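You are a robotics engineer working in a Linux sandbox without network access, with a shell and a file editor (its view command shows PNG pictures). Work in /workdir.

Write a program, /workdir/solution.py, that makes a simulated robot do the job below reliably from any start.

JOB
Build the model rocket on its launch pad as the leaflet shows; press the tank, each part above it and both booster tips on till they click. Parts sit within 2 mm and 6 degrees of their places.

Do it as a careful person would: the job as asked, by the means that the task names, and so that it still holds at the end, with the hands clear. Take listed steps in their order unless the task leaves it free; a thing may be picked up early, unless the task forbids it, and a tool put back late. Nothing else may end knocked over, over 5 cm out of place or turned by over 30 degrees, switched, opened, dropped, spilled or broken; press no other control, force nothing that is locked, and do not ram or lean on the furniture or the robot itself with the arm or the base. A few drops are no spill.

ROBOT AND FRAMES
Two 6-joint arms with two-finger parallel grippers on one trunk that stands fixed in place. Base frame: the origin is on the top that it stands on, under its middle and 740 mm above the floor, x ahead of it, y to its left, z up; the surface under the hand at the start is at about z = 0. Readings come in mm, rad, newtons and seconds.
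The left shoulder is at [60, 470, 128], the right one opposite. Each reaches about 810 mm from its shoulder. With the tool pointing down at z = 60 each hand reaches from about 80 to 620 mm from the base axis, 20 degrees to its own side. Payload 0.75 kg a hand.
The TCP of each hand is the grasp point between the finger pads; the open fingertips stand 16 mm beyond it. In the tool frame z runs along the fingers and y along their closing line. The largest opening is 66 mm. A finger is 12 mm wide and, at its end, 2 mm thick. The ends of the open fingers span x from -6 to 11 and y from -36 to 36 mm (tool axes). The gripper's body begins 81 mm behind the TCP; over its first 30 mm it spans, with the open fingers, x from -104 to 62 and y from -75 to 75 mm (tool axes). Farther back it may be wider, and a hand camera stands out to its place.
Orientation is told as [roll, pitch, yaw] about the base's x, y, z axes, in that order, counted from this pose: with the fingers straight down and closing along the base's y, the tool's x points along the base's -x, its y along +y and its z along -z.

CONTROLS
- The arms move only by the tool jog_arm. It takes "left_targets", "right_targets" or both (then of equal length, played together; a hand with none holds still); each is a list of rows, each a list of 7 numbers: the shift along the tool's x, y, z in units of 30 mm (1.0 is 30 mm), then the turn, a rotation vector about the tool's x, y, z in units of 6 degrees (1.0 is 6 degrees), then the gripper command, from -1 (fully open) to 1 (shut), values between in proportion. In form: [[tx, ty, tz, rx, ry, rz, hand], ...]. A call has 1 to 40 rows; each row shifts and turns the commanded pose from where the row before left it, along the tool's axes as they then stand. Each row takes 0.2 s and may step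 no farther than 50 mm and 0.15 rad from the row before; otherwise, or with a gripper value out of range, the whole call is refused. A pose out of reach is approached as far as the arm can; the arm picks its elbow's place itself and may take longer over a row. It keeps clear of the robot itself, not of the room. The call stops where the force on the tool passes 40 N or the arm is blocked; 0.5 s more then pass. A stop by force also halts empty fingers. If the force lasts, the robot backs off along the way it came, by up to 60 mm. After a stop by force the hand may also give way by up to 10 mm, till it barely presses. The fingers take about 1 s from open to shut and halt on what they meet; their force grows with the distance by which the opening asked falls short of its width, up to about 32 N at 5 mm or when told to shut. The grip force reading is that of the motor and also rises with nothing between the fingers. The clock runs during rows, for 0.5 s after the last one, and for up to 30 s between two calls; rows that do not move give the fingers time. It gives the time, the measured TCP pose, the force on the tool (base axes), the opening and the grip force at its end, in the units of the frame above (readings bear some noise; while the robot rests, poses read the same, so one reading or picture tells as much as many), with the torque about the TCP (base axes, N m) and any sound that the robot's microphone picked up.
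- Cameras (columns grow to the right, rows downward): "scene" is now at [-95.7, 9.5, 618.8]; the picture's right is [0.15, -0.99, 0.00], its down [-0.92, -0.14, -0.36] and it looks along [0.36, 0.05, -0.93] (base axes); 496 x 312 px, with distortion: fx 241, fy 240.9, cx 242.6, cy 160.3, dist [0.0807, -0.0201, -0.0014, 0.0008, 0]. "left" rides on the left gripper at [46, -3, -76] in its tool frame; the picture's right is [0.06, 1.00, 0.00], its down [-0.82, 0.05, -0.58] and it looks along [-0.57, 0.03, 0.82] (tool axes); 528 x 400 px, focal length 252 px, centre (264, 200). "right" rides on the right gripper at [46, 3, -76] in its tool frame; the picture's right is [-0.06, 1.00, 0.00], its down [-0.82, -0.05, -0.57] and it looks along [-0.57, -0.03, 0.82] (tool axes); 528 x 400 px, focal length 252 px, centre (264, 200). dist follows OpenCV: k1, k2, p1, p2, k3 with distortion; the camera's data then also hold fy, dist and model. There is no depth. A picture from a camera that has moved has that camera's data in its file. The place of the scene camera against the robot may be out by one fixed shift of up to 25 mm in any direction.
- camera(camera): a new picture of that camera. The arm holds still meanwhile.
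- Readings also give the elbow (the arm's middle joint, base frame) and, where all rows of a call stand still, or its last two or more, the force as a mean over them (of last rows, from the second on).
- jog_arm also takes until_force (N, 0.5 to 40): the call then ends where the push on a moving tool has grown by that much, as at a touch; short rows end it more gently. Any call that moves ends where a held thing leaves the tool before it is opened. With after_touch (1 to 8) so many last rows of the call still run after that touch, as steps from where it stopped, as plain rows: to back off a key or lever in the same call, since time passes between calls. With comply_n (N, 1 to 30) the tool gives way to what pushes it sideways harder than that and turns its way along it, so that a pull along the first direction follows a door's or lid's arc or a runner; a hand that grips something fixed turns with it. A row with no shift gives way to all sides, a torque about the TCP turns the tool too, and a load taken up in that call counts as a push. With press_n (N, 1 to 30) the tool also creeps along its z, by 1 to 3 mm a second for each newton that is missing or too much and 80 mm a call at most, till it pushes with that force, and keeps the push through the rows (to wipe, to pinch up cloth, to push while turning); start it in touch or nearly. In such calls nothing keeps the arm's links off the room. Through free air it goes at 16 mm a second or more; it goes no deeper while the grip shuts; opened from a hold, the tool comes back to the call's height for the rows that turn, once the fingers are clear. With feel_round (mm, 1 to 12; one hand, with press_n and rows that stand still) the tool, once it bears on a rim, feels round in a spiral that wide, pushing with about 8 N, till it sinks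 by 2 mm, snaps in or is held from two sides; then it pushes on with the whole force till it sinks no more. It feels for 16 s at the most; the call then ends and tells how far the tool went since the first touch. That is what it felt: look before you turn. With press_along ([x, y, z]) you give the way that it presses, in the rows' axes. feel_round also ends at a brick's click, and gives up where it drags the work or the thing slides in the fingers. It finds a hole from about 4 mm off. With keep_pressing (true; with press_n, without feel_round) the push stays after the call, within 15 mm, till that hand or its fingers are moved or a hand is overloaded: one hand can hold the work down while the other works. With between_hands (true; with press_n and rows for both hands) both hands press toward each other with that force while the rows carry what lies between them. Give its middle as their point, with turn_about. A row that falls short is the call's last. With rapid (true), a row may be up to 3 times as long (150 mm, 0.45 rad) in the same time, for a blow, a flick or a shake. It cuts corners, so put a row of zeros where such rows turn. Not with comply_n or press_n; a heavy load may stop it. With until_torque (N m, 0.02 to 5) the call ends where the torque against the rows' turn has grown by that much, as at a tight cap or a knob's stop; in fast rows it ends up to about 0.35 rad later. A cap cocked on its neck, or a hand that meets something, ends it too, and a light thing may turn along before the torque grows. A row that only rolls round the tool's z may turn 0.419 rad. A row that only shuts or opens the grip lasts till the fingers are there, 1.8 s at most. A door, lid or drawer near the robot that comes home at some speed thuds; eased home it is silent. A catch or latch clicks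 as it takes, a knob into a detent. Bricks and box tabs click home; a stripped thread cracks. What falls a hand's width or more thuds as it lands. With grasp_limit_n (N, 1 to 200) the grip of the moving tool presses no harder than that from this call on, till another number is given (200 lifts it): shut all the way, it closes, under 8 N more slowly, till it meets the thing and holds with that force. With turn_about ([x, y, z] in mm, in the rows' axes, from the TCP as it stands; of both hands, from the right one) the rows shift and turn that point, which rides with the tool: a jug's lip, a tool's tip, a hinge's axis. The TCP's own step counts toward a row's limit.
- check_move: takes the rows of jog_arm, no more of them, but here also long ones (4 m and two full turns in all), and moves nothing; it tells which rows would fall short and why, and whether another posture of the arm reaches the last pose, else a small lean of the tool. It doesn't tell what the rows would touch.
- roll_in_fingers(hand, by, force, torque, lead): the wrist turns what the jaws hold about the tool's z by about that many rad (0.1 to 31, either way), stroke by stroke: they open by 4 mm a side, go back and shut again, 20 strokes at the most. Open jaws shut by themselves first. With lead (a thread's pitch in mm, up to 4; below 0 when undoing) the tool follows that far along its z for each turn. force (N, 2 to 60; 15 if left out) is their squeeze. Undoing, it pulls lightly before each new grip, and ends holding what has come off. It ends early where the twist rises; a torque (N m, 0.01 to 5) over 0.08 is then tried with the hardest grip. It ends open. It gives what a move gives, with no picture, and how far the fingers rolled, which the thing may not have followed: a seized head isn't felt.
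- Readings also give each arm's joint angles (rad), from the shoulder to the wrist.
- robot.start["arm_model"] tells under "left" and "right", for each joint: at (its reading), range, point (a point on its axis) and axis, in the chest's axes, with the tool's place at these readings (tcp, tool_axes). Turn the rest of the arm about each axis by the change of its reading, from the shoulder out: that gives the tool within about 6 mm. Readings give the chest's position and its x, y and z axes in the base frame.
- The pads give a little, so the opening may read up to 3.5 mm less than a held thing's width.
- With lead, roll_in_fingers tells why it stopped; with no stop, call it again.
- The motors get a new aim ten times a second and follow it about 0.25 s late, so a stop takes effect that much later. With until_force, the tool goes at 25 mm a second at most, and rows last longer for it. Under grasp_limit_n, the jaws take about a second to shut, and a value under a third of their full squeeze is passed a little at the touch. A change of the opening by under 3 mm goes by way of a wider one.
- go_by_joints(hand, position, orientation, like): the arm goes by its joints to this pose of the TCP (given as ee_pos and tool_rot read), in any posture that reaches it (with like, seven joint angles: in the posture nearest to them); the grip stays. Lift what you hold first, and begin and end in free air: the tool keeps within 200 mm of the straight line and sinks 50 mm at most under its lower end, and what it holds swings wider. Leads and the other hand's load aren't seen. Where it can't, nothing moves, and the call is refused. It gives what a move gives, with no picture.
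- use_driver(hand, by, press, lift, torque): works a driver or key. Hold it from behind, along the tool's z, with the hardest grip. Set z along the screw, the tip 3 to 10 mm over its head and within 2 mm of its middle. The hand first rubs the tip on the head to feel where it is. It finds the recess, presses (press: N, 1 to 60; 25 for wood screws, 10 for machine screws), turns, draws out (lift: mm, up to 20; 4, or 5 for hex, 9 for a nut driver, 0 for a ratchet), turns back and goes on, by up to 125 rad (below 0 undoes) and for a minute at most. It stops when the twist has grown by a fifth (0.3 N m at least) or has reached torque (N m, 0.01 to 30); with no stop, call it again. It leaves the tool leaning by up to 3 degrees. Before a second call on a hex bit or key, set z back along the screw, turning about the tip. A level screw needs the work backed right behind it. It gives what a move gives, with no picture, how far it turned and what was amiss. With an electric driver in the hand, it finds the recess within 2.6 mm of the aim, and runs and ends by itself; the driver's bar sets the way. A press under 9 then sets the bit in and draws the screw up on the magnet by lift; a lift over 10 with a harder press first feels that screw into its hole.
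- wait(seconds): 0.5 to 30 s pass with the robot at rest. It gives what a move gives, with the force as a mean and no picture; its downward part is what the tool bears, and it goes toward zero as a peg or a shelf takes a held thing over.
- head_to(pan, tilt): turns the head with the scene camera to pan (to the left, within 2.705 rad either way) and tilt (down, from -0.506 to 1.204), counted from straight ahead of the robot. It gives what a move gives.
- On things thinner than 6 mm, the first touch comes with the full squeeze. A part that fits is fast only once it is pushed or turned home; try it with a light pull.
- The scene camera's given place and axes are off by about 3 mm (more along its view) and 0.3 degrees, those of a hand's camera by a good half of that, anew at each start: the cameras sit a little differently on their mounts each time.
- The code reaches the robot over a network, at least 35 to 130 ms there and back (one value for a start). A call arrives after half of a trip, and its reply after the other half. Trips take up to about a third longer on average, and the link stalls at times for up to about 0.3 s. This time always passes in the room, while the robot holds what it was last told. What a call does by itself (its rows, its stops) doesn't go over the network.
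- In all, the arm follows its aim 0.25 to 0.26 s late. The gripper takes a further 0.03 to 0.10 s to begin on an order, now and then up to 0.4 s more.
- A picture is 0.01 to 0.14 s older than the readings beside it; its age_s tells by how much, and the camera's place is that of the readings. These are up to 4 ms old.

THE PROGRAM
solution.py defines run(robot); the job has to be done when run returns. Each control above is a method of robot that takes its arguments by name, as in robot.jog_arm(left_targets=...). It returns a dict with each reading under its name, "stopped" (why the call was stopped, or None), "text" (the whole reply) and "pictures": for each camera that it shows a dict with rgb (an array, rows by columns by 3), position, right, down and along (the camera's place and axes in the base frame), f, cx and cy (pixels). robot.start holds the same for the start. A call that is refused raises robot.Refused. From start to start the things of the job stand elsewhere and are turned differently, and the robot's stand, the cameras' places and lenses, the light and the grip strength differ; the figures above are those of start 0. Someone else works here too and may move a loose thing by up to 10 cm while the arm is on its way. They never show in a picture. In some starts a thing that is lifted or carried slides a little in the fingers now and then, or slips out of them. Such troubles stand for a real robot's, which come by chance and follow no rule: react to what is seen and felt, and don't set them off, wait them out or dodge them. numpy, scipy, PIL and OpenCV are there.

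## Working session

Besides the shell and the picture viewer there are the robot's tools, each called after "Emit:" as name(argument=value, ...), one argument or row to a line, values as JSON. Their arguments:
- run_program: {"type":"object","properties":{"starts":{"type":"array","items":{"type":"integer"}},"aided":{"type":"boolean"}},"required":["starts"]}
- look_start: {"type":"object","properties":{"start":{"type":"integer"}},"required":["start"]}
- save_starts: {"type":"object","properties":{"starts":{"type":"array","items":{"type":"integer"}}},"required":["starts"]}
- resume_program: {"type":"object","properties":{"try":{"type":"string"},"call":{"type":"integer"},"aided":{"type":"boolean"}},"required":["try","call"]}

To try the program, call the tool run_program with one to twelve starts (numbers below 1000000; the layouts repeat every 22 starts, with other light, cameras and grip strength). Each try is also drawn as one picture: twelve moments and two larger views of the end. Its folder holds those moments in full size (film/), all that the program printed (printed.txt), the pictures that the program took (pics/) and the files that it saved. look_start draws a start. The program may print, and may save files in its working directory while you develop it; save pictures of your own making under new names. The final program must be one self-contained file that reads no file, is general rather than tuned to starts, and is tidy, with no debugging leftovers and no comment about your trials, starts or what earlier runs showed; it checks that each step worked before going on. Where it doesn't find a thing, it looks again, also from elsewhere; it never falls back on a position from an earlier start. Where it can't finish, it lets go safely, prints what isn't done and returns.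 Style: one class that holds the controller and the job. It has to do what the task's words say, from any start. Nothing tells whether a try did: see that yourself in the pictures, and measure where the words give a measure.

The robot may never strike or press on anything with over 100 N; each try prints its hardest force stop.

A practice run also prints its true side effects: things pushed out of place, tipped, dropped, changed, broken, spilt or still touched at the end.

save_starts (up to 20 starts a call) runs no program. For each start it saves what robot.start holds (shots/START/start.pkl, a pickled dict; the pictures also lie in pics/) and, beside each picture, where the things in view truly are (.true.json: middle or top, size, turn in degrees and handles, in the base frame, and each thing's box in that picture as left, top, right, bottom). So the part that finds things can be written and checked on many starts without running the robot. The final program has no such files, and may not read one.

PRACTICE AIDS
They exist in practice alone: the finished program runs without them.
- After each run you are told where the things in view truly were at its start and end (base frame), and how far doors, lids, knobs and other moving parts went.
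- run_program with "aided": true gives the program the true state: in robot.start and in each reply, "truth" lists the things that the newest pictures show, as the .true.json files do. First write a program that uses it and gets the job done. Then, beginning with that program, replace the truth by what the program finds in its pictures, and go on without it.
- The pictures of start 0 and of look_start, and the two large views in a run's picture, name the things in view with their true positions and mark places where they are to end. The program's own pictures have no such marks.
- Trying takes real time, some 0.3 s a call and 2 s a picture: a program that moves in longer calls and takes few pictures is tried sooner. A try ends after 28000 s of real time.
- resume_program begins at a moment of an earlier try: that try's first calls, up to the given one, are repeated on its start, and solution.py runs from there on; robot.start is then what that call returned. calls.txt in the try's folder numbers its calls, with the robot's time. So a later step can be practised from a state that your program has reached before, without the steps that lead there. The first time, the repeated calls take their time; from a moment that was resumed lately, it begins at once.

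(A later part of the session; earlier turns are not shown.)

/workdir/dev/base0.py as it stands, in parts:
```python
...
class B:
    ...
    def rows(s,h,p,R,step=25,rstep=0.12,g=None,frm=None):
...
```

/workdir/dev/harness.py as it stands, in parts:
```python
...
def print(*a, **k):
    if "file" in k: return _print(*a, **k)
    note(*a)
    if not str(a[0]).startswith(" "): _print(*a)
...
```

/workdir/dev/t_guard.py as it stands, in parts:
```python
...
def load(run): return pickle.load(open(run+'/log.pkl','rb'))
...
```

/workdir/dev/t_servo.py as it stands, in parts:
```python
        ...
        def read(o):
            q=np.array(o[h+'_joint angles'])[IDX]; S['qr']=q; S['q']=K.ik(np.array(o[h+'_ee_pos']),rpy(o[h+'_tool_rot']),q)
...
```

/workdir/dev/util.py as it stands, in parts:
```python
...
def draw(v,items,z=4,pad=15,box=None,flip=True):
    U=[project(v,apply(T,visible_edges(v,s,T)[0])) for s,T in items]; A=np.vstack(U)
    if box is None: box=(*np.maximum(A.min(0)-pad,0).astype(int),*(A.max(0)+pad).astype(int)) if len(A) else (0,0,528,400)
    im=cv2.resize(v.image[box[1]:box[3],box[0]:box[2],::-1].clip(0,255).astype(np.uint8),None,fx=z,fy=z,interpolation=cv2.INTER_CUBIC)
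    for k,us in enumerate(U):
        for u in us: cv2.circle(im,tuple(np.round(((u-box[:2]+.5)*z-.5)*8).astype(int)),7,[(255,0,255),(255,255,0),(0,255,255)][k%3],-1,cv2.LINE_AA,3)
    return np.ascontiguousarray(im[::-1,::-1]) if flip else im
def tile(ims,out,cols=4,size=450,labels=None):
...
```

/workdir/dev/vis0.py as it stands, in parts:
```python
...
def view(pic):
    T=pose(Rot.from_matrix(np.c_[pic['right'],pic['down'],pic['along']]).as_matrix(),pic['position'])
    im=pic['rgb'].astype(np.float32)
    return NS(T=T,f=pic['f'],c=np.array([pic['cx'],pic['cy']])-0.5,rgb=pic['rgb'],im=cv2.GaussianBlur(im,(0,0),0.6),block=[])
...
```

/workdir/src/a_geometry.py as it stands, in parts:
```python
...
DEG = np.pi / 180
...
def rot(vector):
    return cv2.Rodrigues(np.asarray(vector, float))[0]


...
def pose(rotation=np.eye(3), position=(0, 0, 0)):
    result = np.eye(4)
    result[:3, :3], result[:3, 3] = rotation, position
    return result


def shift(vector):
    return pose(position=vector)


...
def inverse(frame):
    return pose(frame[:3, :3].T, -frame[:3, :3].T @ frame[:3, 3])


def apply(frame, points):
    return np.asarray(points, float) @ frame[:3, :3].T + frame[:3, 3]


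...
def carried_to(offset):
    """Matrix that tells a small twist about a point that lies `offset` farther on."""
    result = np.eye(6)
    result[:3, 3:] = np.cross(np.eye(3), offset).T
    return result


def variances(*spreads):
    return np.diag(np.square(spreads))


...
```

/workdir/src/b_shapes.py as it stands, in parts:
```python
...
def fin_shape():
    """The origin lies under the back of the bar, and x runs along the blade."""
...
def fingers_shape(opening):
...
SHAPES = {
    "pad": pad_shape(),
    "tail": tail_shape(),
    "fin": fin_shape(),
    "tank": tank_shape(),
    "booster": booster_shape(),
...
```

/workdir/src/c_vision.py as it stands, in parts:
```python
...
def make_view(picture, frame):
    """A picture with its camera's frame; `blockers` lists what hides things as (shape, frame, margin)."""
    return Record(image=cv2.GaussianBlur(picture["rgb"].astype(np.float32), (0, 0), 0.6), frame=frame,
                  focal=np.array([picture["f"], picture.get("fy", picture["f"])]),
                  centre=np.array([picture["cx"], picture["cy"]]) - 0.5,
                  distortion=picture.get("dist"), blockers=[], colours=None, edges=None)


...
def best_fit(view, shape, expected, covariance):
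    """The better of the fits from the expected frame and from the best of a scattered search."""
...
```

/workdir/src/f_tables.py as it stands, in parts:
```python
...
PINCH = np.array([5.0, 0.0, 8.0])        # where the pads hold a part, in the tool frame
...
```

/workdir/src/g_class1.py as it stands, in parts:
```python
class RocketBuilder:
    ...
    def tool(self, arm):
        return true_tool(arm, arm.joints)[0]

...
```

View /workdir/pics/show.png

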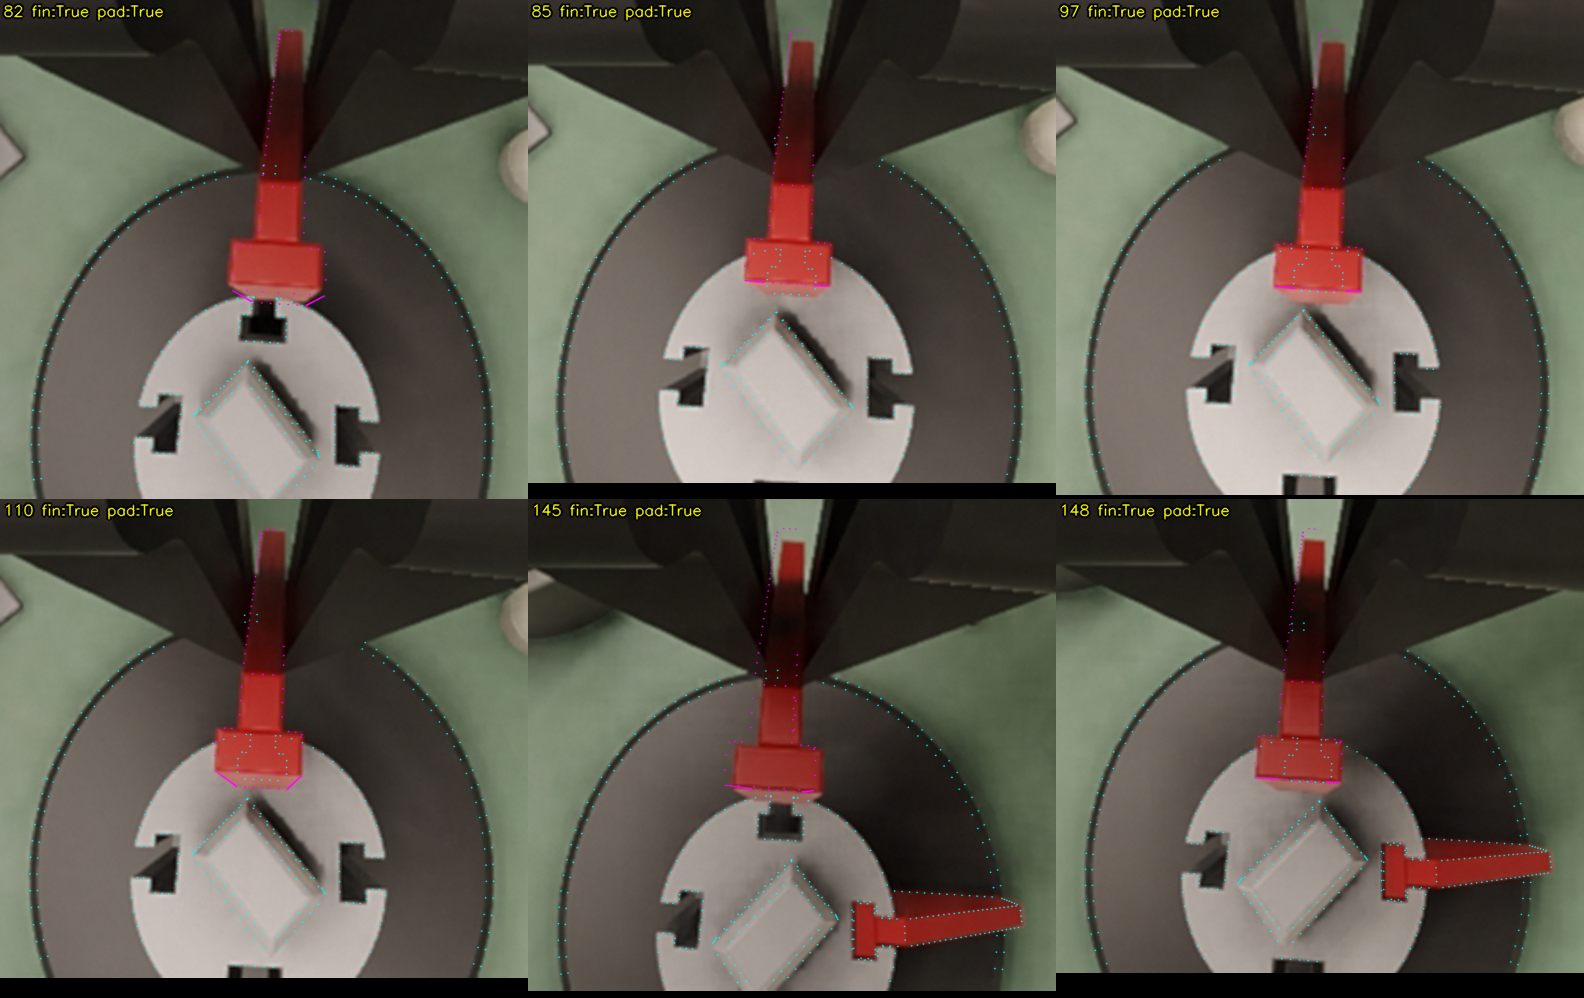

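```bash
cd /workdir/dev; cat > mk_grips.py <<'E'
from util import *
out=[]
for f in sorted(glob.glob('/workdir/runs/0[12][17]_*/log.pkl')):
    if '011_' in f: continue
    log=pickle.load(open(f,'rb')); pics={e[1]:e[4]['pictures'] for e in log if e[0]=='call' and e[2]=='camera'}
    shut=[e[1] for e in log if e[0]=='call' and e[2]=='jog_arm' and any(k.endswith('targets') and v[-1][6]<0.99 for k,v in e[3].items())]
    last=None;idx=0
    for e in log:
        if e[0]=='fit' and e[2]=='grip':
            r=e[3]; ep=max([s for s in shut if s<e[1]],default=0)
            if ep!=last: first=r['held'][1]; idx=0; last=ep
            out.append(dict(run=f.split('/')[3],n=e[1],idx=idx,ep=ep,first=first,pic=pics[e[1]][r['hand']],**{k:r[k] for k in ('kind','tool','cam','width','held','ok')})); idx+=1
pickle.dump(out,open('/tmp/grips.pkl','wb')); print(len(out))
E
python mk_grips.py
cat > t_grip.py <<'E'
from util import *
import sys
kind=sys.argv[1]; G=[g for g in pickle.load(open('/tmp/grips.pkl','rb')) if g['kind']==kind and g['idx']<2]
exec(open(sys.argv[2]).read()) if len(sys.argv)>2 else None
def check(g,prior):
    p=dict(g['pic']); p['rgb']=cv2.imdecode(p['rgb'],1); v=make_view(p,g['cam']); tool=g['tool']; v.blockers=[(fingers_shape(g['width']),tool,2.0)]
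    spread = carried_to(tool[:3, :3] @ (prior[:3, 3] - PINCH)) @ np.kron(np.eye(2), tool[:3, :3])
    firm, slid = (best_fit(v, SHAPES[kind], tool @ prior, spread @ variances(*s) @ spread.T) for s in ((1.2, 1.8, 1.2, 0.012, 0.02, 0.03), (4, 1.8, 6, 0.02, 0.15, 0.05)))
    fit = slid if slid.score > firm.score + 0.05 else firm
    return inverse(tool)@fit.frame, fit.score, fit.matched, fit is slid
rng=np.random.default_rng(0); rows=[]
for g in G:
    F=g['first']; a=np.arcsin(F[0,2])/DEG; nom=round(a/10)*10
    prior=shift(PINCH)@pose(rot((0,(a-nom)*DEG,0)),(0,0,0))@shift(-PINCH)@F
    if abs(np.arcsin(prior[0,2])/DEG-nom)>0.1: prior=shift(PINCH)@pose(rot((0,-(a-nom)*DEG,0)),(0,0,0))@shift(-PINCH)@F
    prior=shift(rng.normal(0,0.6,3))@prior
    R,s,m,sl=check(g,prior); rows.append((g['run'],g['n'],g['ep'],nom,np.arcsin(R[0,2])/DEG-nom,R[:3,3],s,m,sl))
for nom in sorted({r[3] for r in rows}):
    Q=[r for r in rows if r[3]==nom]; d=np.array([r[4] for r in Q])
    pairs=np.array([b[5]-a[5] for a,b in zip(Q,Q[1:]) if a[0]==b[0] and a[2]==b[2]]).reshape(-1,3)
    print(-nom,len(Q),'pitch med %.2f'%np.median(d),'>1:',(abs(d)>1).sum(),'slid',sum(r[8] for r in Q),'score %.2f min %.2f'%(np.mean([r[6] for r in Q]),min(r[6] for r in Q)),'matched min %.0f'%min(r[7] for r in Q),'pair rms',np.sqrt((pairs**2).mean(0)) if len(pairs) else '', 'pair>1', (np.hypot(*pairs[:,:2].T)>1).sum())
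print([(r[0][:3]+r[0][9:],r[1],round(r[4],1)) for r in rows if abs(r[4])>1])
E
time python t_grip.py fin
```

```text
817
20 2 pitch med 0.59 >1: 0 slid 0 score 0.85 min 0.84 matched min 54 pair rms [0.51 0.25 0.19] pair>1 0
10 2 pitch med -0.64 >1: 0 slid 0 score 0.86 min 0.85 matched min 48 pair rms [0.04 0.68 0.09] pair>1 0
0 77 pitch med 0.17 >1: 6 slid 0 score 0.86 min 0.76 matched min 59 pair rms [0.24 0.12 0.28] pair>1 0
-10 106 pitch med -0.01 >1: 25 slid 6 score 0.84 min 0.73 matched min 63 pair rms [1.16 0.23 0.72] pair>1 16
-20 6 pitch med -0.02 >1: 1 slid 1 score 0.86 min 0.84 matched min 66 pair rms [4.08 0.18 0.74] pair>1 1
-30 4 pitch med -0.71 >1: 2 slid 0 score 0.84 min 0.82 matched min 70 pair rms [0.1  0.   0.29] pair>1 0
[('01724', 88, np.float64(2.3)), ('01724', 124, np.float64(1.7)), ('01727', 89, np.float64(2.0)), ('01729', 87, np.float64(2.7)), ('01729', 256, np.float64(2.0)), ('01729', 260, np.float64(2.3)), ('01731', 121, np.float64(1.5)), ('01731', 124, np.float64(1.5)), ('01732', 87, np.float64(1.8)), ('01732', 128, np.float64(2.1)), ('01732', 161, np.float64(1.2)), ('01732', 164, np.float64(1.2)), ('01736', 158, np.float64(2.7)), ('01736', 161, np.float64(2.8)), ('01740', 197, np.float64(1.7)), ('01741', 153, np.float64(1.2)), ('01741', 157, np.float64(1.2)), ('01748', 158, np.float64(1.3)), ('01748', 161, np.float64(1.3)), ('01750', 322, np.float64(1.8)), ('02145', 216, np.float64(-7.8)), ('02153', 85, np.float64(2.2)), ('02153', 148, np.float64(1.9)), ('02157', 161, np.float64(1.0)), ('02158', 85, np.float64(1.9)), ('02158', 206, np.float64(-1.2)), ('02158', 209, np.float64(-1.3)), ('02159', 128, np.float64(2.3)), ('02159', 178, np.float64(3.2)), ('02159', 215, np.float64(1.9)), ('02159', 218, np.float64(2.0)), ('02166', 93, np.float64(2.9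)), ('02166', 96, np.float64(3.1)), ('02172', 102, np.float64(2.4))]
real	0m53.245s
user	0m52.963s
sys	0m0.473s
```

```bash
cd /workdir/dev; cat > /tmp/v1.py <<'E'
_ve=visible_edges
def visible_edges(view, shape, frame):
    points,tangents=_ve(view,shape,frame)
    rays=apply(inverse(frame), view.frame[:3, 3])-points
    breadth = np.linalg.norm(np.cross(tangents, rays), axis=1) / np.linalg.norm(rays, axis=1)
    keep=np.diff(np.cumsum(np.minimum(breadth / TH, 1)) // 1, prepend=0) > 0
    return points[keep],tangents[keep]
TH=0.5
E
cat /tmp/v1.py > /tmp/v2.py; cat >> /tmp/v2.py <<'E'
SAMPLE_SPACING=1.2
SHAPES['fin']=fin_shape()
SAMPLE_SPACING=2.4
E
cat /tmp/v1.py > /tmp/v3.py; cat >> /tmp/v3.py <<'E'
sh=SHAPES['fin']; cross=np.abs(sh.tangents[:,1])>0.99
sh.points=np.vstack([sh.points,sh.points[cross]]); sh.tangents=np.vstack([sh.tangents,sh.tangents[cross]])
E
(python t_grip.py fin /tmp/v1.py > /tmp/o1; python t_grip.py fin /tmp/v3.py > /tmp/o3) & python t_grip.py fin /tmp/v2.py > /tmp/o2; wait; tail -n 9 /tmp/o[123] | sed 's/np.float64//g'
```

```text
==> /tmp/o1 <==
20 2 pitch med 0.59 >1: 0 slid 0 score 0.85 min 0.84 matched min 54 pair rms [0.51 0.25 0.19] pair>1 0
10 2 pitch med -0.64 >1: 0 slid 0 score 0.86 min 0.85 matched min 48 pair rms [0.04 0.68 0.09] pair>1 0
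0 77 pitch med 0.17 >1: 6 slid 0 score 0.86 min 0.76 matched min 59 pair rms [0.24 0.12 0.28] pair>1 0
-10 106 pitch med -0.01 >1: 25 slid 6 score 0.84 min 0.73 matched min 63 pair rms [1.16 0.23 0.72] pair>1 16
-20 6 pitch med -0.02 >1: 1 slid 1 score 0.86 min 0.84 matched min 66 pair rms [4.08 0.18 0.74] pair>1 1
-30 4 pitch med -0.71 >1: 2 slid 0 score 0.84 min 0.82 matched min 70 pair rms [0.1  0.   0.29] pair>1 0
[('01724', 88, (2.3)), ('01724', 124, (1.7)), ('01727', 89, (2.0)), ('01729', 87, (2.7)), ('01729', 256, (2.0)), ('01729', 260, (2.3)), ('01731', 121, (1.5)), ('01731', 124, (1.5)), ('01732', 87, (1.8)), ('01732', 128, (2.1)), ('01732', 161, (1.2)), ('01732', 164, (1.2)), ('01736', 158, (2.7)), ('01736', 161, (2.8)), ('01740', 197, (1.7)), ('01741', 153, (1.2)), ('01741', 157, (1.2)), ('01748', 158, (1.3)), ('01748', 161, (1.3)), ('01750', 322, (1.8)), ('02145', 216, (-7.8)), ('02153', 85, (2.2)), ('02153', 148, (1.9)), ('02157', 161, (1.0)), ('02158', 85, (1.9)), ('02158', 206, (-1.2)), ('02158', 209, (-1.3)), ('02159', 128, (2.3)), ('02159', 178, (3.2)), ('02159', 215, (1.9)), ('02159', 218, (2.0)), ('02166', 93, (2.9)), ('02166', 96, (3.1)), ('02172', 102, (2.4))]

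==> /tmp/o2 <==
20 2 pitch med 0.59 >1: 0 slid 0 score 0.85 min 0.84 matched min 54 pair rms [0.51 0.25 0.19] pair>1 0
10 2 pitch med -0.64 >1: 0 slid 0 score 0.86 min 0.85 matched min 48 pair rms [0.04 0.68 0.09] pair>1 0
0 77 pitch med 0.17 >1: 6 slid 0 score 0.86 min 0.76 matched min 59 pair rms [0.24 0.12 0.28] pair>1 0
-10 106 pitch med -0.01 >1: 25 slid 6 score 0.84 min 0.73 matched min 63 pair rms [1.16 0.23 0.72] pair>1 16
-20 6 pitch med -0.02 >1: 1 slid 1 score 0.86 min 0.84 matched min 66 pair rms [4.08 0.18 0.74] pair>1 1
-30 4 pitch med -0.71 >1: 2 slid 0 score 0.84 min 0.82 matched min 70 pair rms [0.1  0.   0.29] pair>1 0
[('01724', 88, (2.3)), ('01724', 124, (1.7)), ('01727', 89, (2.0)), ('01729', 87, (2.7)), ('01729', 256, (2.0)), ('01729', 260, (2.3)), ('01731', 121, (1.5)), ('01731', 124, (1.5)), ('01732', 87, (1.8)), ('01732', 128, (2.1)), ('01732', 161, (1.2)), ('01732', 164, (1.2)), ('01736', 158, (2.7)), ('01736', 161, (2.8)), ('01740', 197, (1.7)), ('01741', 153, (1.2)), ('01741', 157, (1.2)), ('01748', 158, (1.3)), ('01748', 161, (1.3)), ('01750', 322, (1.8)), ('02145', 216, (-7.8)), ('02153', 85, (2.2)), ('02153', 148, (1.9)), ('02157', 161, (1.0)), ('02158', 85, (1.9)), ('02158', 206, (-1.2)), ('02158', 209, (-1.3)), ('02159', 128, (2.3)), ('02159', 178, (3.2)), ('02159', 215, (1.9)), ('02159', 218, (2.0)), ('02166', 93, (2.9)), ('02166', 96, (3.1)), ('02172', 102, (2.4))]

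==> /tmp/o3 <==
20 2 pitch med 0.71 >1: 0 slid 0 score 0.85 min 0.84 matched min 60 pair rms [0.42 0.18 0.11] pair>1 0
10 2 pitch med -0.72 >1: 0 slid 0 score 0.87 min 0.85 matched min 55 pair rms [0.05 0.68 0.06] pair>1 0
0 77 pitch med 0.14 >1: 6 slid 0 score 0.85 min 0.74 matched min 73 pair rms [0.31 0.15 0.36] pair>1 2
-10 106 pitch med -0.02 >1: 24 slid 8 score 0.84 min 0.73 matched min 73 pair rms [1.09 0.23 0.71] pair>1 15
-20 6 pitch med 0.04 >1: 1 slid 0 score 0.84 min 0.77 matched min 77 pair rms [0.98 0.96 0.46] pair>1 1
-30 4 pitch med -0.28 >1: 1 slid 0 score 0.84 min 0.83 matched min 82 pair rms [0.56 0.04 0.79] pair>1 0
[('01724', 121, (1.7)), ('01724', 124, (1.7)), ('01727', 89, (2.0)), ('01729', 87, (2.8)), ('01729', 256, (2.1)), ('01729', 260, (2.3)), ('01731', 124, (1.5)), ('01732', 87, (1.8)), ('01732', 128, (2.1)), ('01732', 161, (1.2)), ('01732', 164, (1.2)), ('01736', 158, (2.7)), ('01736', 161, (2.8)), ('01740', 197, (1.8)), ('01741', 153, (1.2)), ('01741', 157, (1.2)), ('01748', 158, (1.3)), ('01748', 161, (1.4)), ('01750', 322, (1.8)), ('02145', 216, (1.7)), ('02147', 158, (2.1)), ('02153', 85, (2.2)), ('02153', 148, (2.0)), ('02157', 161, (1.0)), ('02158', 206, (-1.4)), ('02159', 128, (2.3)), ('02159', 178, (3.2)), ('02159', 215, (2.0)), ('02159', 218, (2.0)), ('02166', 93, (3.0)), ('02166', 96, (3.1)), ('02172', 102, (2.4))]
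```

```bash
cd /workdir/dev; sed -i 's/^exec(open(sys.argv\[2\]).read())/import util\nexec(open(sys.argv[2]).read(),vars(util))/' t_grip.py; sed -i 's/round(r\[4\],1))/float(round(r[4],1)))/' t_grip.py
(python t_grip.py fin /tmp/v1.py > /tmp/o1; python t_grip.py fin /tmp/v3.py > /tmp/o3) & python t_grip.py fin /tmp/v2.py > /tmp/o2; wait; tail -n 9 /tmp/o[123]
```

```text
==> /tmp/o1 <==
20 2 pitch med 0.58 >1: 0 slid 0 score 0.85 min 0.84 matched min 51 pair rms [0.46 0.19 0.18] pair>1 0
10 2 pitch med -0.52 >1: 0 slid 0 score 0.86 min 0.84 matched min 42 pair rms [0.06 0.67 0.09] pair>1 0
0 77 pitch med 0.15 >1: 6 slid 2 score 0.85 min 0.75 matched min 38 pair rms [0.3  0.12 0.36] pair>1 1
-10 106 pitch med -0.11 >1: 10 slid 1 score 0.84 min 0.72 matched min 30 pair rms [0.58 0.18 0.51] pair>1 5
-20 6 pitch med 0.00 >1: 0 slid 1 score 0.84 min 0.76 matched min 39 pair rms [0.18 0.97 0.23] pair>1 1
-30 4 pitch med -0.32 >1: 1 slid 0 score 0.83 min 0.82 matched min 53 pair rms [0.32 0.04 0.72] pair>1 0
[('01724', 88, 2.4), ('01724', 124, 1.7), ('01729', 256, 2.0), ('01729', 260, 2.4), ('01732', 161, 1.2), ('01732', 164, 1.2), ('01736', 158, 2.7), ('01736', 161, 2.7), ('01741', 153, 1.2), ('01741', 157, 1.2), ('01748', 158, 1.3), ('01748', 161, 1.4), ('02157', 161, 1.1), ('02158', 206, -1.1), ('02159', 218, 2.0), ('02166', 93, 3.0), ('02166', 96, 3.1)]

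==> /tmp/o2 <==
20 2 pitch med 0.89 >1: 1 slid 0 score 0.84 min 0.84 matched min 98 pair rms [0.68 0.25 0.2 ] pair>1 0
10 2 pitch med -0.77 >1: 0 slid 0 score 0.86 min 0.85 matched min 81 pair rms [0.15 0.75 0.08] pair>1 0
0 77 pitch med 0.17 >1: 6 slid 1 score 0.85 min 0.75 matched min 71 pair rms [0.29 0.13 0.29] pair>1 1
-10 106 pitch med -0.10 >1: 14 slid 0 score 0.84 min 0.73 matched min 59 pair rms [0.69 0.14 0.53] pair>1 5
-20 6 pitch med 0.02 >1: 0 slid 1 score 0.84 min 0.83 matched min 75 pair rms [0.2  0.1  0.09] pair>1 0
-30 4 pitch med -0.77 >1: 2 slid 0 score 0.83 min 0.82 matched min 104 pair rms [0.07 0.04 0.24] pair>1 0
[('01724', 124, 1.7), ('01727', 89, 2.0), ('01729', 256, 2.1), ('01729', 260, 2.4), ('01732', 161, 1.2), ('01732', 164, 1.2), ('01736', 158, 2.7), ('01736', 161, 2.8), ('01739', 188, 1.3), ('01741', 153, 1.2), ('01741', 157, 1.2), ('01748', 158, 1.3), ('01748', 161, 1.5), ('01750', 322, 1.0), ('02153', 85, 2.2), ('02153', 148, 1.9), ('02157', 161, 1.1), ('02158', 206, -1.4), ('02158', 209, -1.4), ('02159', 215, 2.0), ('02159', 218, 2.0), ('02166', 93, 3.0), ('02166', 96, 3.1)]

==> /tmp/o3 <==
20 2 pitch med 0.69 >1: 0 slid 0 score 0.85 min 0.84 matched min 57 pair rms [0.38 0.11 0.12] pair>1 0
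10 2 pitch med -0.65 >1: 0 slid 0 score 0.86 min 0.85 matched min 49 pair rms [0.05 0.7  0.07] pair>1 0
0 77 pitch med 0.14 >1: 6 slid 1 score 0.85 min 0.74 matched min 51 pair rms [0.32 0.13 0.39] pair>1 2
-10 106 pitch med -0.12 >1: 12 slid 2 score 0.85 min 0.75 matched min 45 pair rms [0.64 0.15 0.51] pair>1 4
-20 6 pitch med -0.01 >1: 0 slid 1 score 0.84 min 0.79 matched min 50 pair rms [0.11 0.94 0.13] pair>1 1
-30 4 pitch med -0.15 >1: 0 slid 0 score 0.84 min 0.83 matched min 64 pair rms [0.18 0.05 0.25] pair>1 0
[('01724', 124, 1.7), ('01729', 256, 2.1), ('01729', 260, 2.4), ('01732', 161, 1.2), ('01732', 164, 1.2), ('01736', 158, 2.8), ('01736', 161, 2.8), ('01741', 153, 1.2), ('01741', 157, 1.2), ('01748', 158, 1.3), ('01748', 161, 1.7), ('01750', 87, 3.0), ('01750', 322, 1.0), ('02153', 145, 1.9), ('02153', 148, 1.9), ('02159', 218, 2.0), ('02166', 93, 3.0), ('02166', 96, 3.1)]
```

```bash
cd /workdir/dev; cat > t_grip_show.py <<'E'
src=open('t_grip.py').read().split('rng=np.random')[0]; exec(src)
ims=[];labs=[]
for a in sys.argv[3:]:
    run,n=a.split(':'); g=[g for g in G if g['run'][:3]+g['run'][9:]==run and g['n']==int(n)][0]
    F=g['first']; a=np.arcsin(F[0,2])/DEG; nom=round(a/10)*10
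    prior=shift(PINCH)@pose(rot((0,(a-nom)*DEG,0)),(0,0,0))@shift(-PINCH)@F
    if abs(np.arcsin(prior[0,2])/DEG-nom)>0.1: prior=shift(PINCH)@pose(rot((0,-(a-nom)*DEG,0)),(0,0,0))@shift(-PINCH)@F
    R,s,m,sl=check(g,prior)
    p=dict(g['pic']); p['rgb']=cv2.imdecode(p['rgb'],1); v=make_view(p,g['cam']); v.image=p['rgb'].astype(np.float32); v.blockers=[(fingers_shape(g['width']),g['tool'],2.0)]
    ims.append(draw(v,[(SHAPES[kind],g['tool']@R)],z=5,pad=25)); labs.append(f"{run}:{n} {nom} {np.arcsin(R[0,2])/DEG-nom:.1f} s{s:.2f}")
tile(ims,'/workdir/pics/show.png',4,640,labs)
im=cv2.imread('/workdir/pics/show.png'); im=np.hstack([im[:,k*640:k*640+380] for k in range(4)]); cv2.imwrite('/workdir/pics/show.png',im)
E
python t_grip_show.py fin /tmp/v3.py 01724:124 01729:260 01736:161 01750:87 02153:148 02159:218 02166:96 01748:161
```

```text
(no output)
```

View /workdir/pics/show.png

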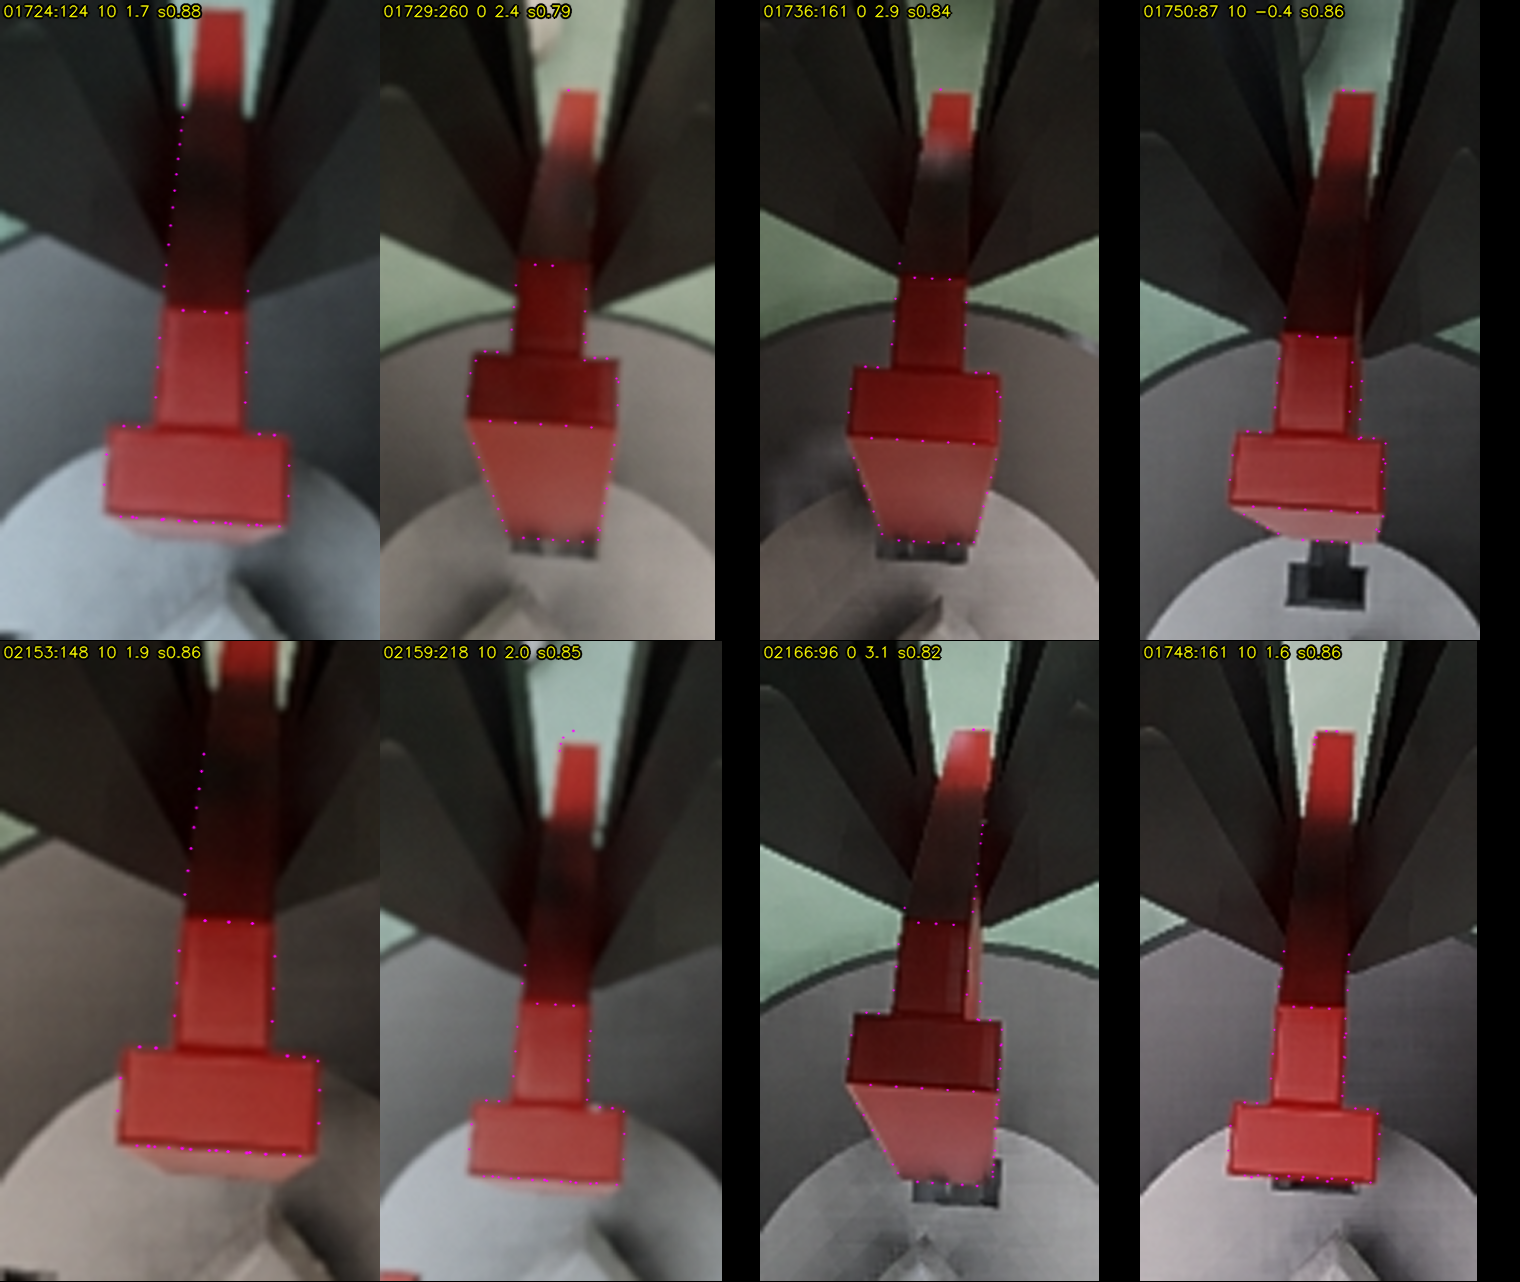

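```bash
cd /workdir/dev; grep -n "def is_good" -A8 ../src/d_colour.py; echo > /tmp/v0.py; (for k in booster tail; do python t_grip.py $k /tmp/v0.py; done > /tmp/o1) & (for k in booster tail; do python t_grip.py $k /tmp/v1.py; done > /tmp/o2); wait; tail -n 30 /tmp/o[12] | cut -c1-400; cat t_plan.py fake.py
```

```text
66:def is_good(view, shape, fit, score):
67-    return fit.score > score and fit.matched > 18 and colour_share(view, shape, fit.frame) > 0.5
68-
69-
70-def colour_templates(shape, frame, eye, level, half, cell):
71-    """Per colour, the weights for the shape as the eye sees it against the plane z = level."""
72-    labels = np.zeros((2 * half + 1, 2 * half + 1), np.uint8)
73-    patches = [(colour, apply(frame, corners)) for colour, corners in shape.patches]
74-    colours = sorted({colour for colour, _ in patches})
==> /tmp/o1 <==
30 4 pitch med 0.36 >1: 0 slid 0 score 0.82 min 0.81 matched min 125 pair rms [0.05 0.33 0.09] pair>1 0
20 20 pitch med -0.01 >1: 0 slid 0 score 0.79 min 0.71 matched min 114 pair rms [0.08 0.18 0.13] pair>1 0
10 32 pitch med -0.13 >1: 0 slid 0 score 0.79 min 0.70 matched min 109 pair rms [0.27 0.08 0.14] pair>1 0
0 48 pitch med 0.05 >1: 0 slid 0 score 0.77 min 0.67 matched min 96 pair rms [0.55 0.35 0.63] pair>1 4
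-10 4 pitch med -0.10 >1: 0 slid 0 score 0.77 min 0.73 matched min 92 pair rms [0.07 0.39 0.18] pair>1 0
-20 2 pitch med -0.31 >1: 0 slid 0 score 0.81 min 0.81 matched min 67 pair rms [0.13 0.1  0.05] pair>1 0
-30 2 pitch med 0.41 >1: 0 slid 0 score 0.76 min 0.76 matched min 54 pair rms [0.03 0.07 0.1 ] pair>1 0
[]
10 4 pitch med -0.18 >1: 0 slid 0 score 0.83 min 0.82 matched min 286 pair rms [0.09 0.11 0.08] pair>1 0
0 44 pitch med -0.15 >1: 0 slid 0 score 0.78 min 0.68 matched min 246 pair rms [0.12 0.15 0.38] pair>1 0
[]

==> /tmp/o2 <==
30 4 pitch med 0.35 >1: 0 slid 0 score 0.82 min 0.81 matched min 124 pair rms [0.05 0.33 0.09] pair>1 0
20 20 pitch med -0.01 >1: 0 slid 0 score 0.79 min 0.71 matched min 114 pair rms [0.08 0.18 0.13] pair>1 0
10 32 pitch med -0.13 >1: 0 slid 0 score 0.79 min 0.70 matched min 109 pair rms [0.27 0.08 0.14] pair>1 0
0 48 pitch med 0.05 >1: 0 slid 0 score 0.77 min 0.67 matched min 96 pair rms [0.55 0.35 0.63] pair>1 4
-10 4 pitch med -0.10 >1: 0 slid 0 score 0.77 min 0.73 matched min 92 pair rms [0.07 0.39 0.18] pair>1 0
-20 2 pitch med -0.31 >1: 0 slid 0 score 0.81 min 0.81 matched min 67 pair rms [0.13 0.1  0.05] pair>1 0
-30 2 pitch med 0.41 >1: 0 slid 0 score 0.76 min 0.76 matched min 54 pair rms [0.03 0.07 0.1 ] pair>1 0
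[]
10 4 pitch med -0.18 >1: 0 slid 0 score 0.83 min 0.82 matched min 279 pair rms [0.09 0.12 0.09] pair>1 0
0 44 pitch med -0.15 >1: 0 slid 0 score 0.78 min 0.69 matched min 228 pair rms [0.12 0.16 0.38] pair>1 0
[]
# plans for all parts at the true frames of each layout
from util import *
exec(''.join(open(f).read() for f in sorted(glob.glob('/workdir/src/g_*.py'))))
class R: Refused=KeyError
def setup(n):
    s,T=shot(n); r=R(); r.start=s; B=RocketBuilder(r); T=list(T)
    for t in B.things:
        c=[i for i,(k,f) in enumerate(T) if k==t.kind]
        if c: t.frame=T.pop(c[0])[1]; t.lost=False
    fins=[t for t in B.things if t.kind=='fin']; rack=[t for t in B.things if t.kind=='rack'][0]
    rack.frame=pose(fins[0].frame[:3,:3],np.mean([f.frame[:3,3] for f in fins],0))@shift((24.5,0,-5))
    return B
if __name__=='__main__':
  for n in map(int,sys.argv[1:]):
    B=setup(n); out=''; t0=time.time()
    for kind in [k for k,p in PARTS.items() for _ in p.seats]:
        p=B.plan(kind); out+=f" {kind[:3]}:{p.arm.hand[0]}{p.cost:.1f}/{round(np.arcsin(np.clip(p.grasp[2,0],-1,1))/DEG)}"+'R'*p.regrip if p.cost<np.inf else ' INF'
        B.record(p)
    print(n,out,'%.0fs'%(time.time()-t0),flush=True)
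# offline dry run: ideal robot, returns the start's pictures
import sys,pickle,os
os.makedirs('/tmp/fake',exist_ok=True); os.chdir('/tmp/fake')
exec(open('/workdir/solution.py').read())
class Fake:
    Refused=ValueError
    def __init__(s,n):
        s.start=pickle.load(open(f'/workdir/shots/{n}/start.pkl','rb')); s.T={h:read_frame(s.start,h) for h in('left','right')}; s.o={k:v for k,v in s.start.items() if k!='pictures'}
        s.o['text']='snap'
    def rd(s):
        for h,T in s.T.items(): s.o[h+'_ee_pos']=T[:3,3].tolist(); s.o[h+'_tool_rot']=Rotation.from_matrix(T[:3,:3]@TOOL_DOWN).as_euler('xyz').tolist()
        return dict(s.o)
    def jog_arm(s,**k):
        for h in s.T:
            for r in k.get(h+'_targets',[]):
                s.T[h]=s.T[h]@pose(rot(np.array(r[3:6])*6*DEG),np.array(r[:3])*30); s.o['time']+=.2
                s.o[h+'_grip_width']=(1-r[6])*33 if r[6]<.99 else CUR[0].part.width-1
        return s.rd()
    def go_by_joints(s,hand,position,orientation,like=None): s.T[hand]=pose(Rotation.from_euler('xyz',orientation).as_matrix()@TOOL_DOWN,position); return s.rd()
    def check_move(s,**k): return dict(text='every row is in reach')
    def head_to(s,**k): return s.rd()
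    def camera(s,camera): return dict(text='',pictures={camera:s.start['pictures'][camera]})
CUR=[None]
if __name__=='__main__':
    def loc(s,arm,view,thing,*a,**k):
        if thing.part: CUR[0]=thing
        return True
    _Dev.locate=loc; _Dev.check_grip=lambda *a,**k:True; _Dev.refit=lambda *a,**k:None
    motor_aim=lambda arm,joints,direction: joints
    run(Fake(int(sys.argv[1])))
```

```bash
cd /workdir; grep -n -B10 -A6 "stopped short" runs/021_start59/trace.txt | cut -c1-260; echo ======; grep -B8 -A14 "tank is not in" runs/021_start70/trace.txt | cut -c1-220; echo =====;  grep -B6 -A10 -E "stopped short|another grip" runs/021_start72/trace.txt | cut -c1-260
```

```text
160-[232 t318]   locate l fin True [142.2 101.   50.8] tilt 1 az 0 yaw 131 moved 1.6 inn [ 0.  -0.5  1.8 -0.5 -0.7 -0.5] 0.84/66/1.00 best 0.84 0.1s
161-[232 t318]  inspect fin [-0.  -0.4  1.5 -0.4 -0.6 -0.4]
162-[232 t318] ==== step 5 tank cpu 41
163-[235 t328] plan tank right cost 3.7 at [ 224. -218.    0.] lean 0  0.6s
164-[238 t332]   locate r tank True [ 227.3 -219.6   33.5] tilt 0 az 0 yaw 70 moved 3.8 inn [ 3.8 -2.3 -0.5 -0.3 -0.3 -2.6] 0.80/385/0.73 best 0.80 0.3s
165-[242 t336]   locate r tank True [ 227.4 -219.2   33.5] tilt 0 az 0 yaw 70 moved 0.4 inn [ 0.   0.2  0.  -0.1 -0.3 -0.1] 0.81/343/0.76 best 0.81 0.4s
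166-[243 t337]   settle 2.5 1 [ 0.8 -0.6  0.8] bias [ 1.  2. -0.  0.  0.  2.]
167-[244 t339]   settle 1.5 1 [0.1 0.5 0.3] bias [ 1.  3. -1. -1.  3.  3.]
168-[245 t339]   locate r tank True [ 227.4 -219.2   33.5] tilt 0 az 0 yaw 70 moved 0.1 inn [-0.1 -0.2  0.2  0.  -0.1 -0.1] 0.81/288/0.87 best 0.81 0.4s
169-[250 t346] ! jog_arm stopped in row 9 (right hand): the held thing left the tool; the commanded pose is now the measured one ['stopped in row 9 (right hand): the held thing left the tool; the commanded pose is now the measured one']
170:[251 t347] Setback: the right arm stopped short.
171-[255 t354]  seek tank lost [ 228. -221.   34.] -> [ 224. -228.   34.] yaw 72
172-[255 t354] plan tank right cost 3.9 at [ 224. -228.    0.] lean 0  0.3s
173-[258 t358]   locate r tank True [ 225.5 -228.1   33.5] tilt 0 az 0 yaw 75 moved 1.5 inn [ 1.5 -0.3 -0.6 -0.2 -0.1  2.7] 0.80/387/0.73 best 0.80 0.4s
174-[262 t362]   locate r tank True [ 225.6 -228.2   33.5] tilt 0 az 0 yaw 75 moved 0.1 inn [ 0.5 -0.   0.5 -0.  -0.2  0.1] 0.81/345/0.78 best 0.81 0.3s
175-[263 t364]   settle 2.5 1 [0.2 0.7 0.6] bias [-0.  2. -1.  0.  3. -3.]
176-[264 t366]   settle 1.5 1 [ 0.4 -0.5  0.7] bias [ 1.  3. -1.  0.  2. -4.]
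======
[352 t444]   settle 2.5 1 [-0.7  1.   0.5] bias [ 0.  1.  1. -0.  2.  0.]
[354 t447]   settle 1.5 2 [ 1.2  0.5 -0.4] bias [-3. -2.  3.  1.  2. -4.]
[355 t447]   locate r tank True [  -2.3 -332.9   33.5] tilt 0 az -0 yaw 147 moved 0.1 inn [-0.2  0.3 -0.1  0.   0.1  0.1] 0.72/252/0.79 best 0.72 0.4s
[361 t455]   grip tank False w 50.4 hold [-0.3 -0.8 -0.3] axis [-0.2  0. ] chg [0. 0. 0.] [0. 0. 0.] 0.21/72/0.86 0.36/107/0.91
[361 t455]  set_down tank
[362 t455]   grip tank False w 50.4 hold [-0.3 -0.8 -0.3] axis [-0.2  0. ] chg [0. 0. 0.] [0. 0. 0.] 0.20/67/0.86 0.35/104/0.91
[362 t455]  landing tilt 0 lean 0
[369 t473]   settle 2 5 [0.7 4.  5.8] bias [-8. 13. 18. -6.  3.  1.]
[375 t480] Setback: the tank is not in the fingers as it was.
[378 t484] plan tank right cost 4.1 at [ 241. -136.    0.] lean 0  0.7s
[381 t490]   locate r tank True [ 238.8 -116.8   33.5] tilt 0 az -0 yaw 128 moved 19.1 inn [ 0.   0.  -0.5  0.2 -0.1  0. ] 0.77/341/0.79 best 0.77 0.5s
[385 t494]   locate r tank True [ 239.2 -116.1   33.5] tilt 0 az -0 yaw 127 moved 0.9 inn [ 0.6  0.1 -0.1  0.2  0.3  0. ] 0.75/309/0.72 best 0.75 0.4s
[386 t496]   settle 2.5 1 [0.2 0.4 1.4] bias [-0.  0.  3.  1. -3.  2.]
[387 t497]   settle 1.5 1 [-0.2 -0.4 -0.7] bias [-0.  1.  0.  0. -0.  0.]
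[388 t497]   locate r tank True [ 239.1 -116.    33.5] tilt 0 az -0 yaw 127 moved 0.2 inn [-0.4  0.3 -0.   0.   0.3  0.2] 0.74/257/0.82 best 0.74 0.5s
[394 t504]   grip tank True w 50.4 hold [-0.7 -0.5 -1. ] axis [-0.2 -0.3] chg [-0.   0.6  0.2] [-0.4 -0.  -0.3] 0.72/251/0.81 0.72/252/0.81
[394 t504]   locate r pad True [154.4  22.4  44.3] tilt 0 az 0 yaw 86 moved 0.6 inn [ 2.4 -0.5  0.5 -0.  -0.  -1. ] 0.76/473/0.97 best 0.76 0.4s
[396 t508]   settle 1.5 1 [-0.8  0.9 -0.5] bias [-0. -2.  3.  0. -1. -0.]
[397 t508]   grip tank True w 50.4 hold [-0.7 -0.6 -1. ] axis [-0.1 -0.3] chg [-0.1 -0.1  0. ] [ 0.  -0.1  0.1] 0.73/255/0.86 0.73/255/0.86
[397 t508]   locate r pad True [154.2  22.4  44.3] tilt 0 az 0 yaw 86 moved 0.1 inn [ 0.2  0.2 -0.5 -0.1 -0.2  0. ] 0.76/168/1.00 best 0.76 0.3s
[397 t508]  enter tank [0. 0. 0.]
[398 t510]   settle 0.8 1 [ 0.5 -0.1  0.3] bias [ 1. -2.  4. -1. -3. -1.]
[399 t511]   ins tank 0 [ 0.8 -0.5 10.9] [-0.   0.1  0.1] [2.9, 13.7, 0.9]
=====
[26 t48]   check_move right hand would fall short: row 22 (row 22: the arm would meet the robot's body; short by 9.0 mm and 0.0 rad; no clear posture reaches the last pose from here; it does with the tool turned by [-0.244
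[27 t48]   check_move right hand would fall short: row 37 (row 37: the arm would meet the robot's body; short by 9.0 mm and 0.0 rad; no clear posture reaches the last pose from here; it does with the tool turned by [-0.244
[28 t48]   check_move right hand would fall short: row 21 (row 21: the arm would meet the robot's body; short by 9.0 mm and 0.0 rad; no clear posture reaches the last pose from here; it does with the tool turned by [-0.244
[29 t48]   check_move right hand would fall short: row 21 (row 21: the arm would meet the robot's body; short by 8.0 mm and 0.0 rad; no clear posture reaches the last pose from here; it does with the tool turned by [-0.244
[30 t48]   check_move right hand would fall short: row 22 (row 22: the arm would meet the robot's body; short by 9.0 mm and 0.0 rad; no clear posture reaches the last pose from here; it does with the tool turned by [-0.244
[31 t52] ! jog_arm None ["right hand out of reach, approached as far as the arm can: row 9 (row 9: the arm would meet the robot's body; short by 10.0 mm and 0.0 rad)"]
[32 t53] Setback: the right arm stopped short.
[35 t60] plan tail right cost 0.8 at [-141. -416.    0.] lean -20  0.4s
[38 t67]   locate r tail True [ -78.3 -343.5   35.9] tilt 0 az 0 yaw -86 moved 96.0 inn [ 0.   0.  -0.2  0.6  0.1 -0. ] 28 48 77 67 77 67 77 47 77 46 best 0.77 1.5s
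[42 t74]   locate r tail True [ -75.1 -346.3   35.9] tilt 0 az 0 yaw -87 moved 4.3 inn [ 4.2  0.2  0.   0.8 -0.1  0. ] 0.84/308/0.94 best 0.84 0.3s
[43 t75]   settle 2.5 1 [-0.7  0.   1.8] bias [-1.  1.  3. -0. -4. -1.]
[44 t77]   settle 1.5 1 [ 1.1  1.  -0.2] bias [ 4.  1.  3. -1. -3.  7.]
[45 t77]   locate r tail True [ -74.6 -346.2   35.9] tilt 0 az 0 yaw -87 moved 0.5 inn [ 0.4  0.2 -0.3  0.1  0.2 -0. ] 0.78/292/0.91 best 0.78 0.4s
[51 t85]   grip tail True w 50.6 hold [ 1.2 -2.6 -0.2] axis [-0.2 -0. ] chg [ 0.2 -2.7  0.2] [0.1 0.2 0.3] 0.83/303/0.85 0.83/303/0.85
[51 t85]   locate r pad True [151.8 -92.1  17.6] tilt 0 az -0 yaw -98 moved 0.3 inn [-0.3 -0.4  0.5 -0.3  0.4 -0. ] 0.77/129/1.00 best 0.77 0.1s
[53 t89]   settle 1.5 1 [0.8 1.2 0. ] bias [ 1. -3.  4. -0. -2.  1.]
[54 t89]   grip tail True w 50.6 hold [ 1.1 -2.6 -0.2] axis [-0.2 -0.1] chg [-0.  0.  0.] [-0. -0. -0.] 0.80/295/0.84 0.80/294/0.84
--
[231 t331]   settle 1.5 1 [-0.5 -0.8 -0.1] bias [ 1.  2.  1. -0.  0.  3.]
[232 t331]   locate l fin True [ 62.3 136.9  32.1] tilt 0 az -0 yaw -2 moved 0.3 inn [-0.4  0.1  0.8 -0.1 -0.2  0.3] 0.84/137/1.00 best 0.84 0.2s
[235 t334]  set_down fin
[236 t334]   grip fin True w 3.8 hold [-0.1  0.  -1.7] axis [ 0.1 -0.3] chg [-0.1  0.2 -0.2] [-0.3 -0.1  0.1] 0.87/64/1.00 0.87/64/1.00
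[236 t334]  landing tilt 0 lean -0
[239 t342]   settle 2 1 [ 0.6 -0.  -0.1] bias [-0.  1. -2. -0.  3. -2.]
[245 t350] Setback: the fin needs another grip to reach its seat.
[248 t355] plan fin right cost 0.6 at [216.   8.   0.] lean 0  0.1s
[251 t361]   locate r fin True [239.7   0.4  27. ] tilt 0 az 0 yaw -15 moved 1.0 inn [ 0.2 -1.4 -0.6 -0.1 -0.2  0. ] 0.90/150/1.00 best 0.90 0.2s
[255 t365]   locate r fin True [239.5   0.3  27. ] tilt 0 az 0 yaw -15 moved 0.1 inn [-0.2 -0.1  0.3 -0.   0.  -0.2] 0.89/149/1.00 best 0.89 0.3s
[256 t366]   settle 2.5 1 [0.1 0.4 0.5] bias [-1. -1.  3.  1. -2. -0.]
[257 t368]   settle 1.5 1 [ 0.5 -0.7  0.1] bias [ 0. -0.  2.  2. -2. -0.]
[258 t368]   locate r fin True [239.7   0.3  27. ] tilt 0 az 0 yaw -15 moved 0.2 inn [ 0.5 -0.   0.4 -0.1 -0.1 -0.1] 0.86/126/1.00 best 0.86 0.3s
[264 t375]   grip fin True w 3.7 hold [ 0.2 -2.  -2.2] axis [0.1 0.1] chg [ 0.2 -0.3 -0.8] [ 0.   0.1 -0.7] 0.87/96/0.95 0.87/96/0.95
[264 t375]   locate r pad True [147.8 -93.5  44.4] tilt 0 az -0 yaw -97 moved 0.7 inn [-1.4 -0.1  0.9  0.3  0.  -0.6] 0.81/267/1.00 best 0.81 0.2s
[266 t378]   settle 1.5 1 [1.3 0.2 0.9] bias [ 1.  1.  0.  1.  1. -0.]
[267 t378]   grip fin True w 3.7 hold [-0.  -2.  -1.9] axis [0.2 0. ] chg [-0.2  0.1  0.3] [-0.1 -0.1  0. ] 0.87/95/0.95 0.87/94/0.95
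```

```bash
cd /workdir/dev; python show.py 021_start70 355 361 362 394 -raw; cp ../pics/show.png ../pics/show_raw.png; python show.py 021_start70 361 394
```

```text
(no output)
```

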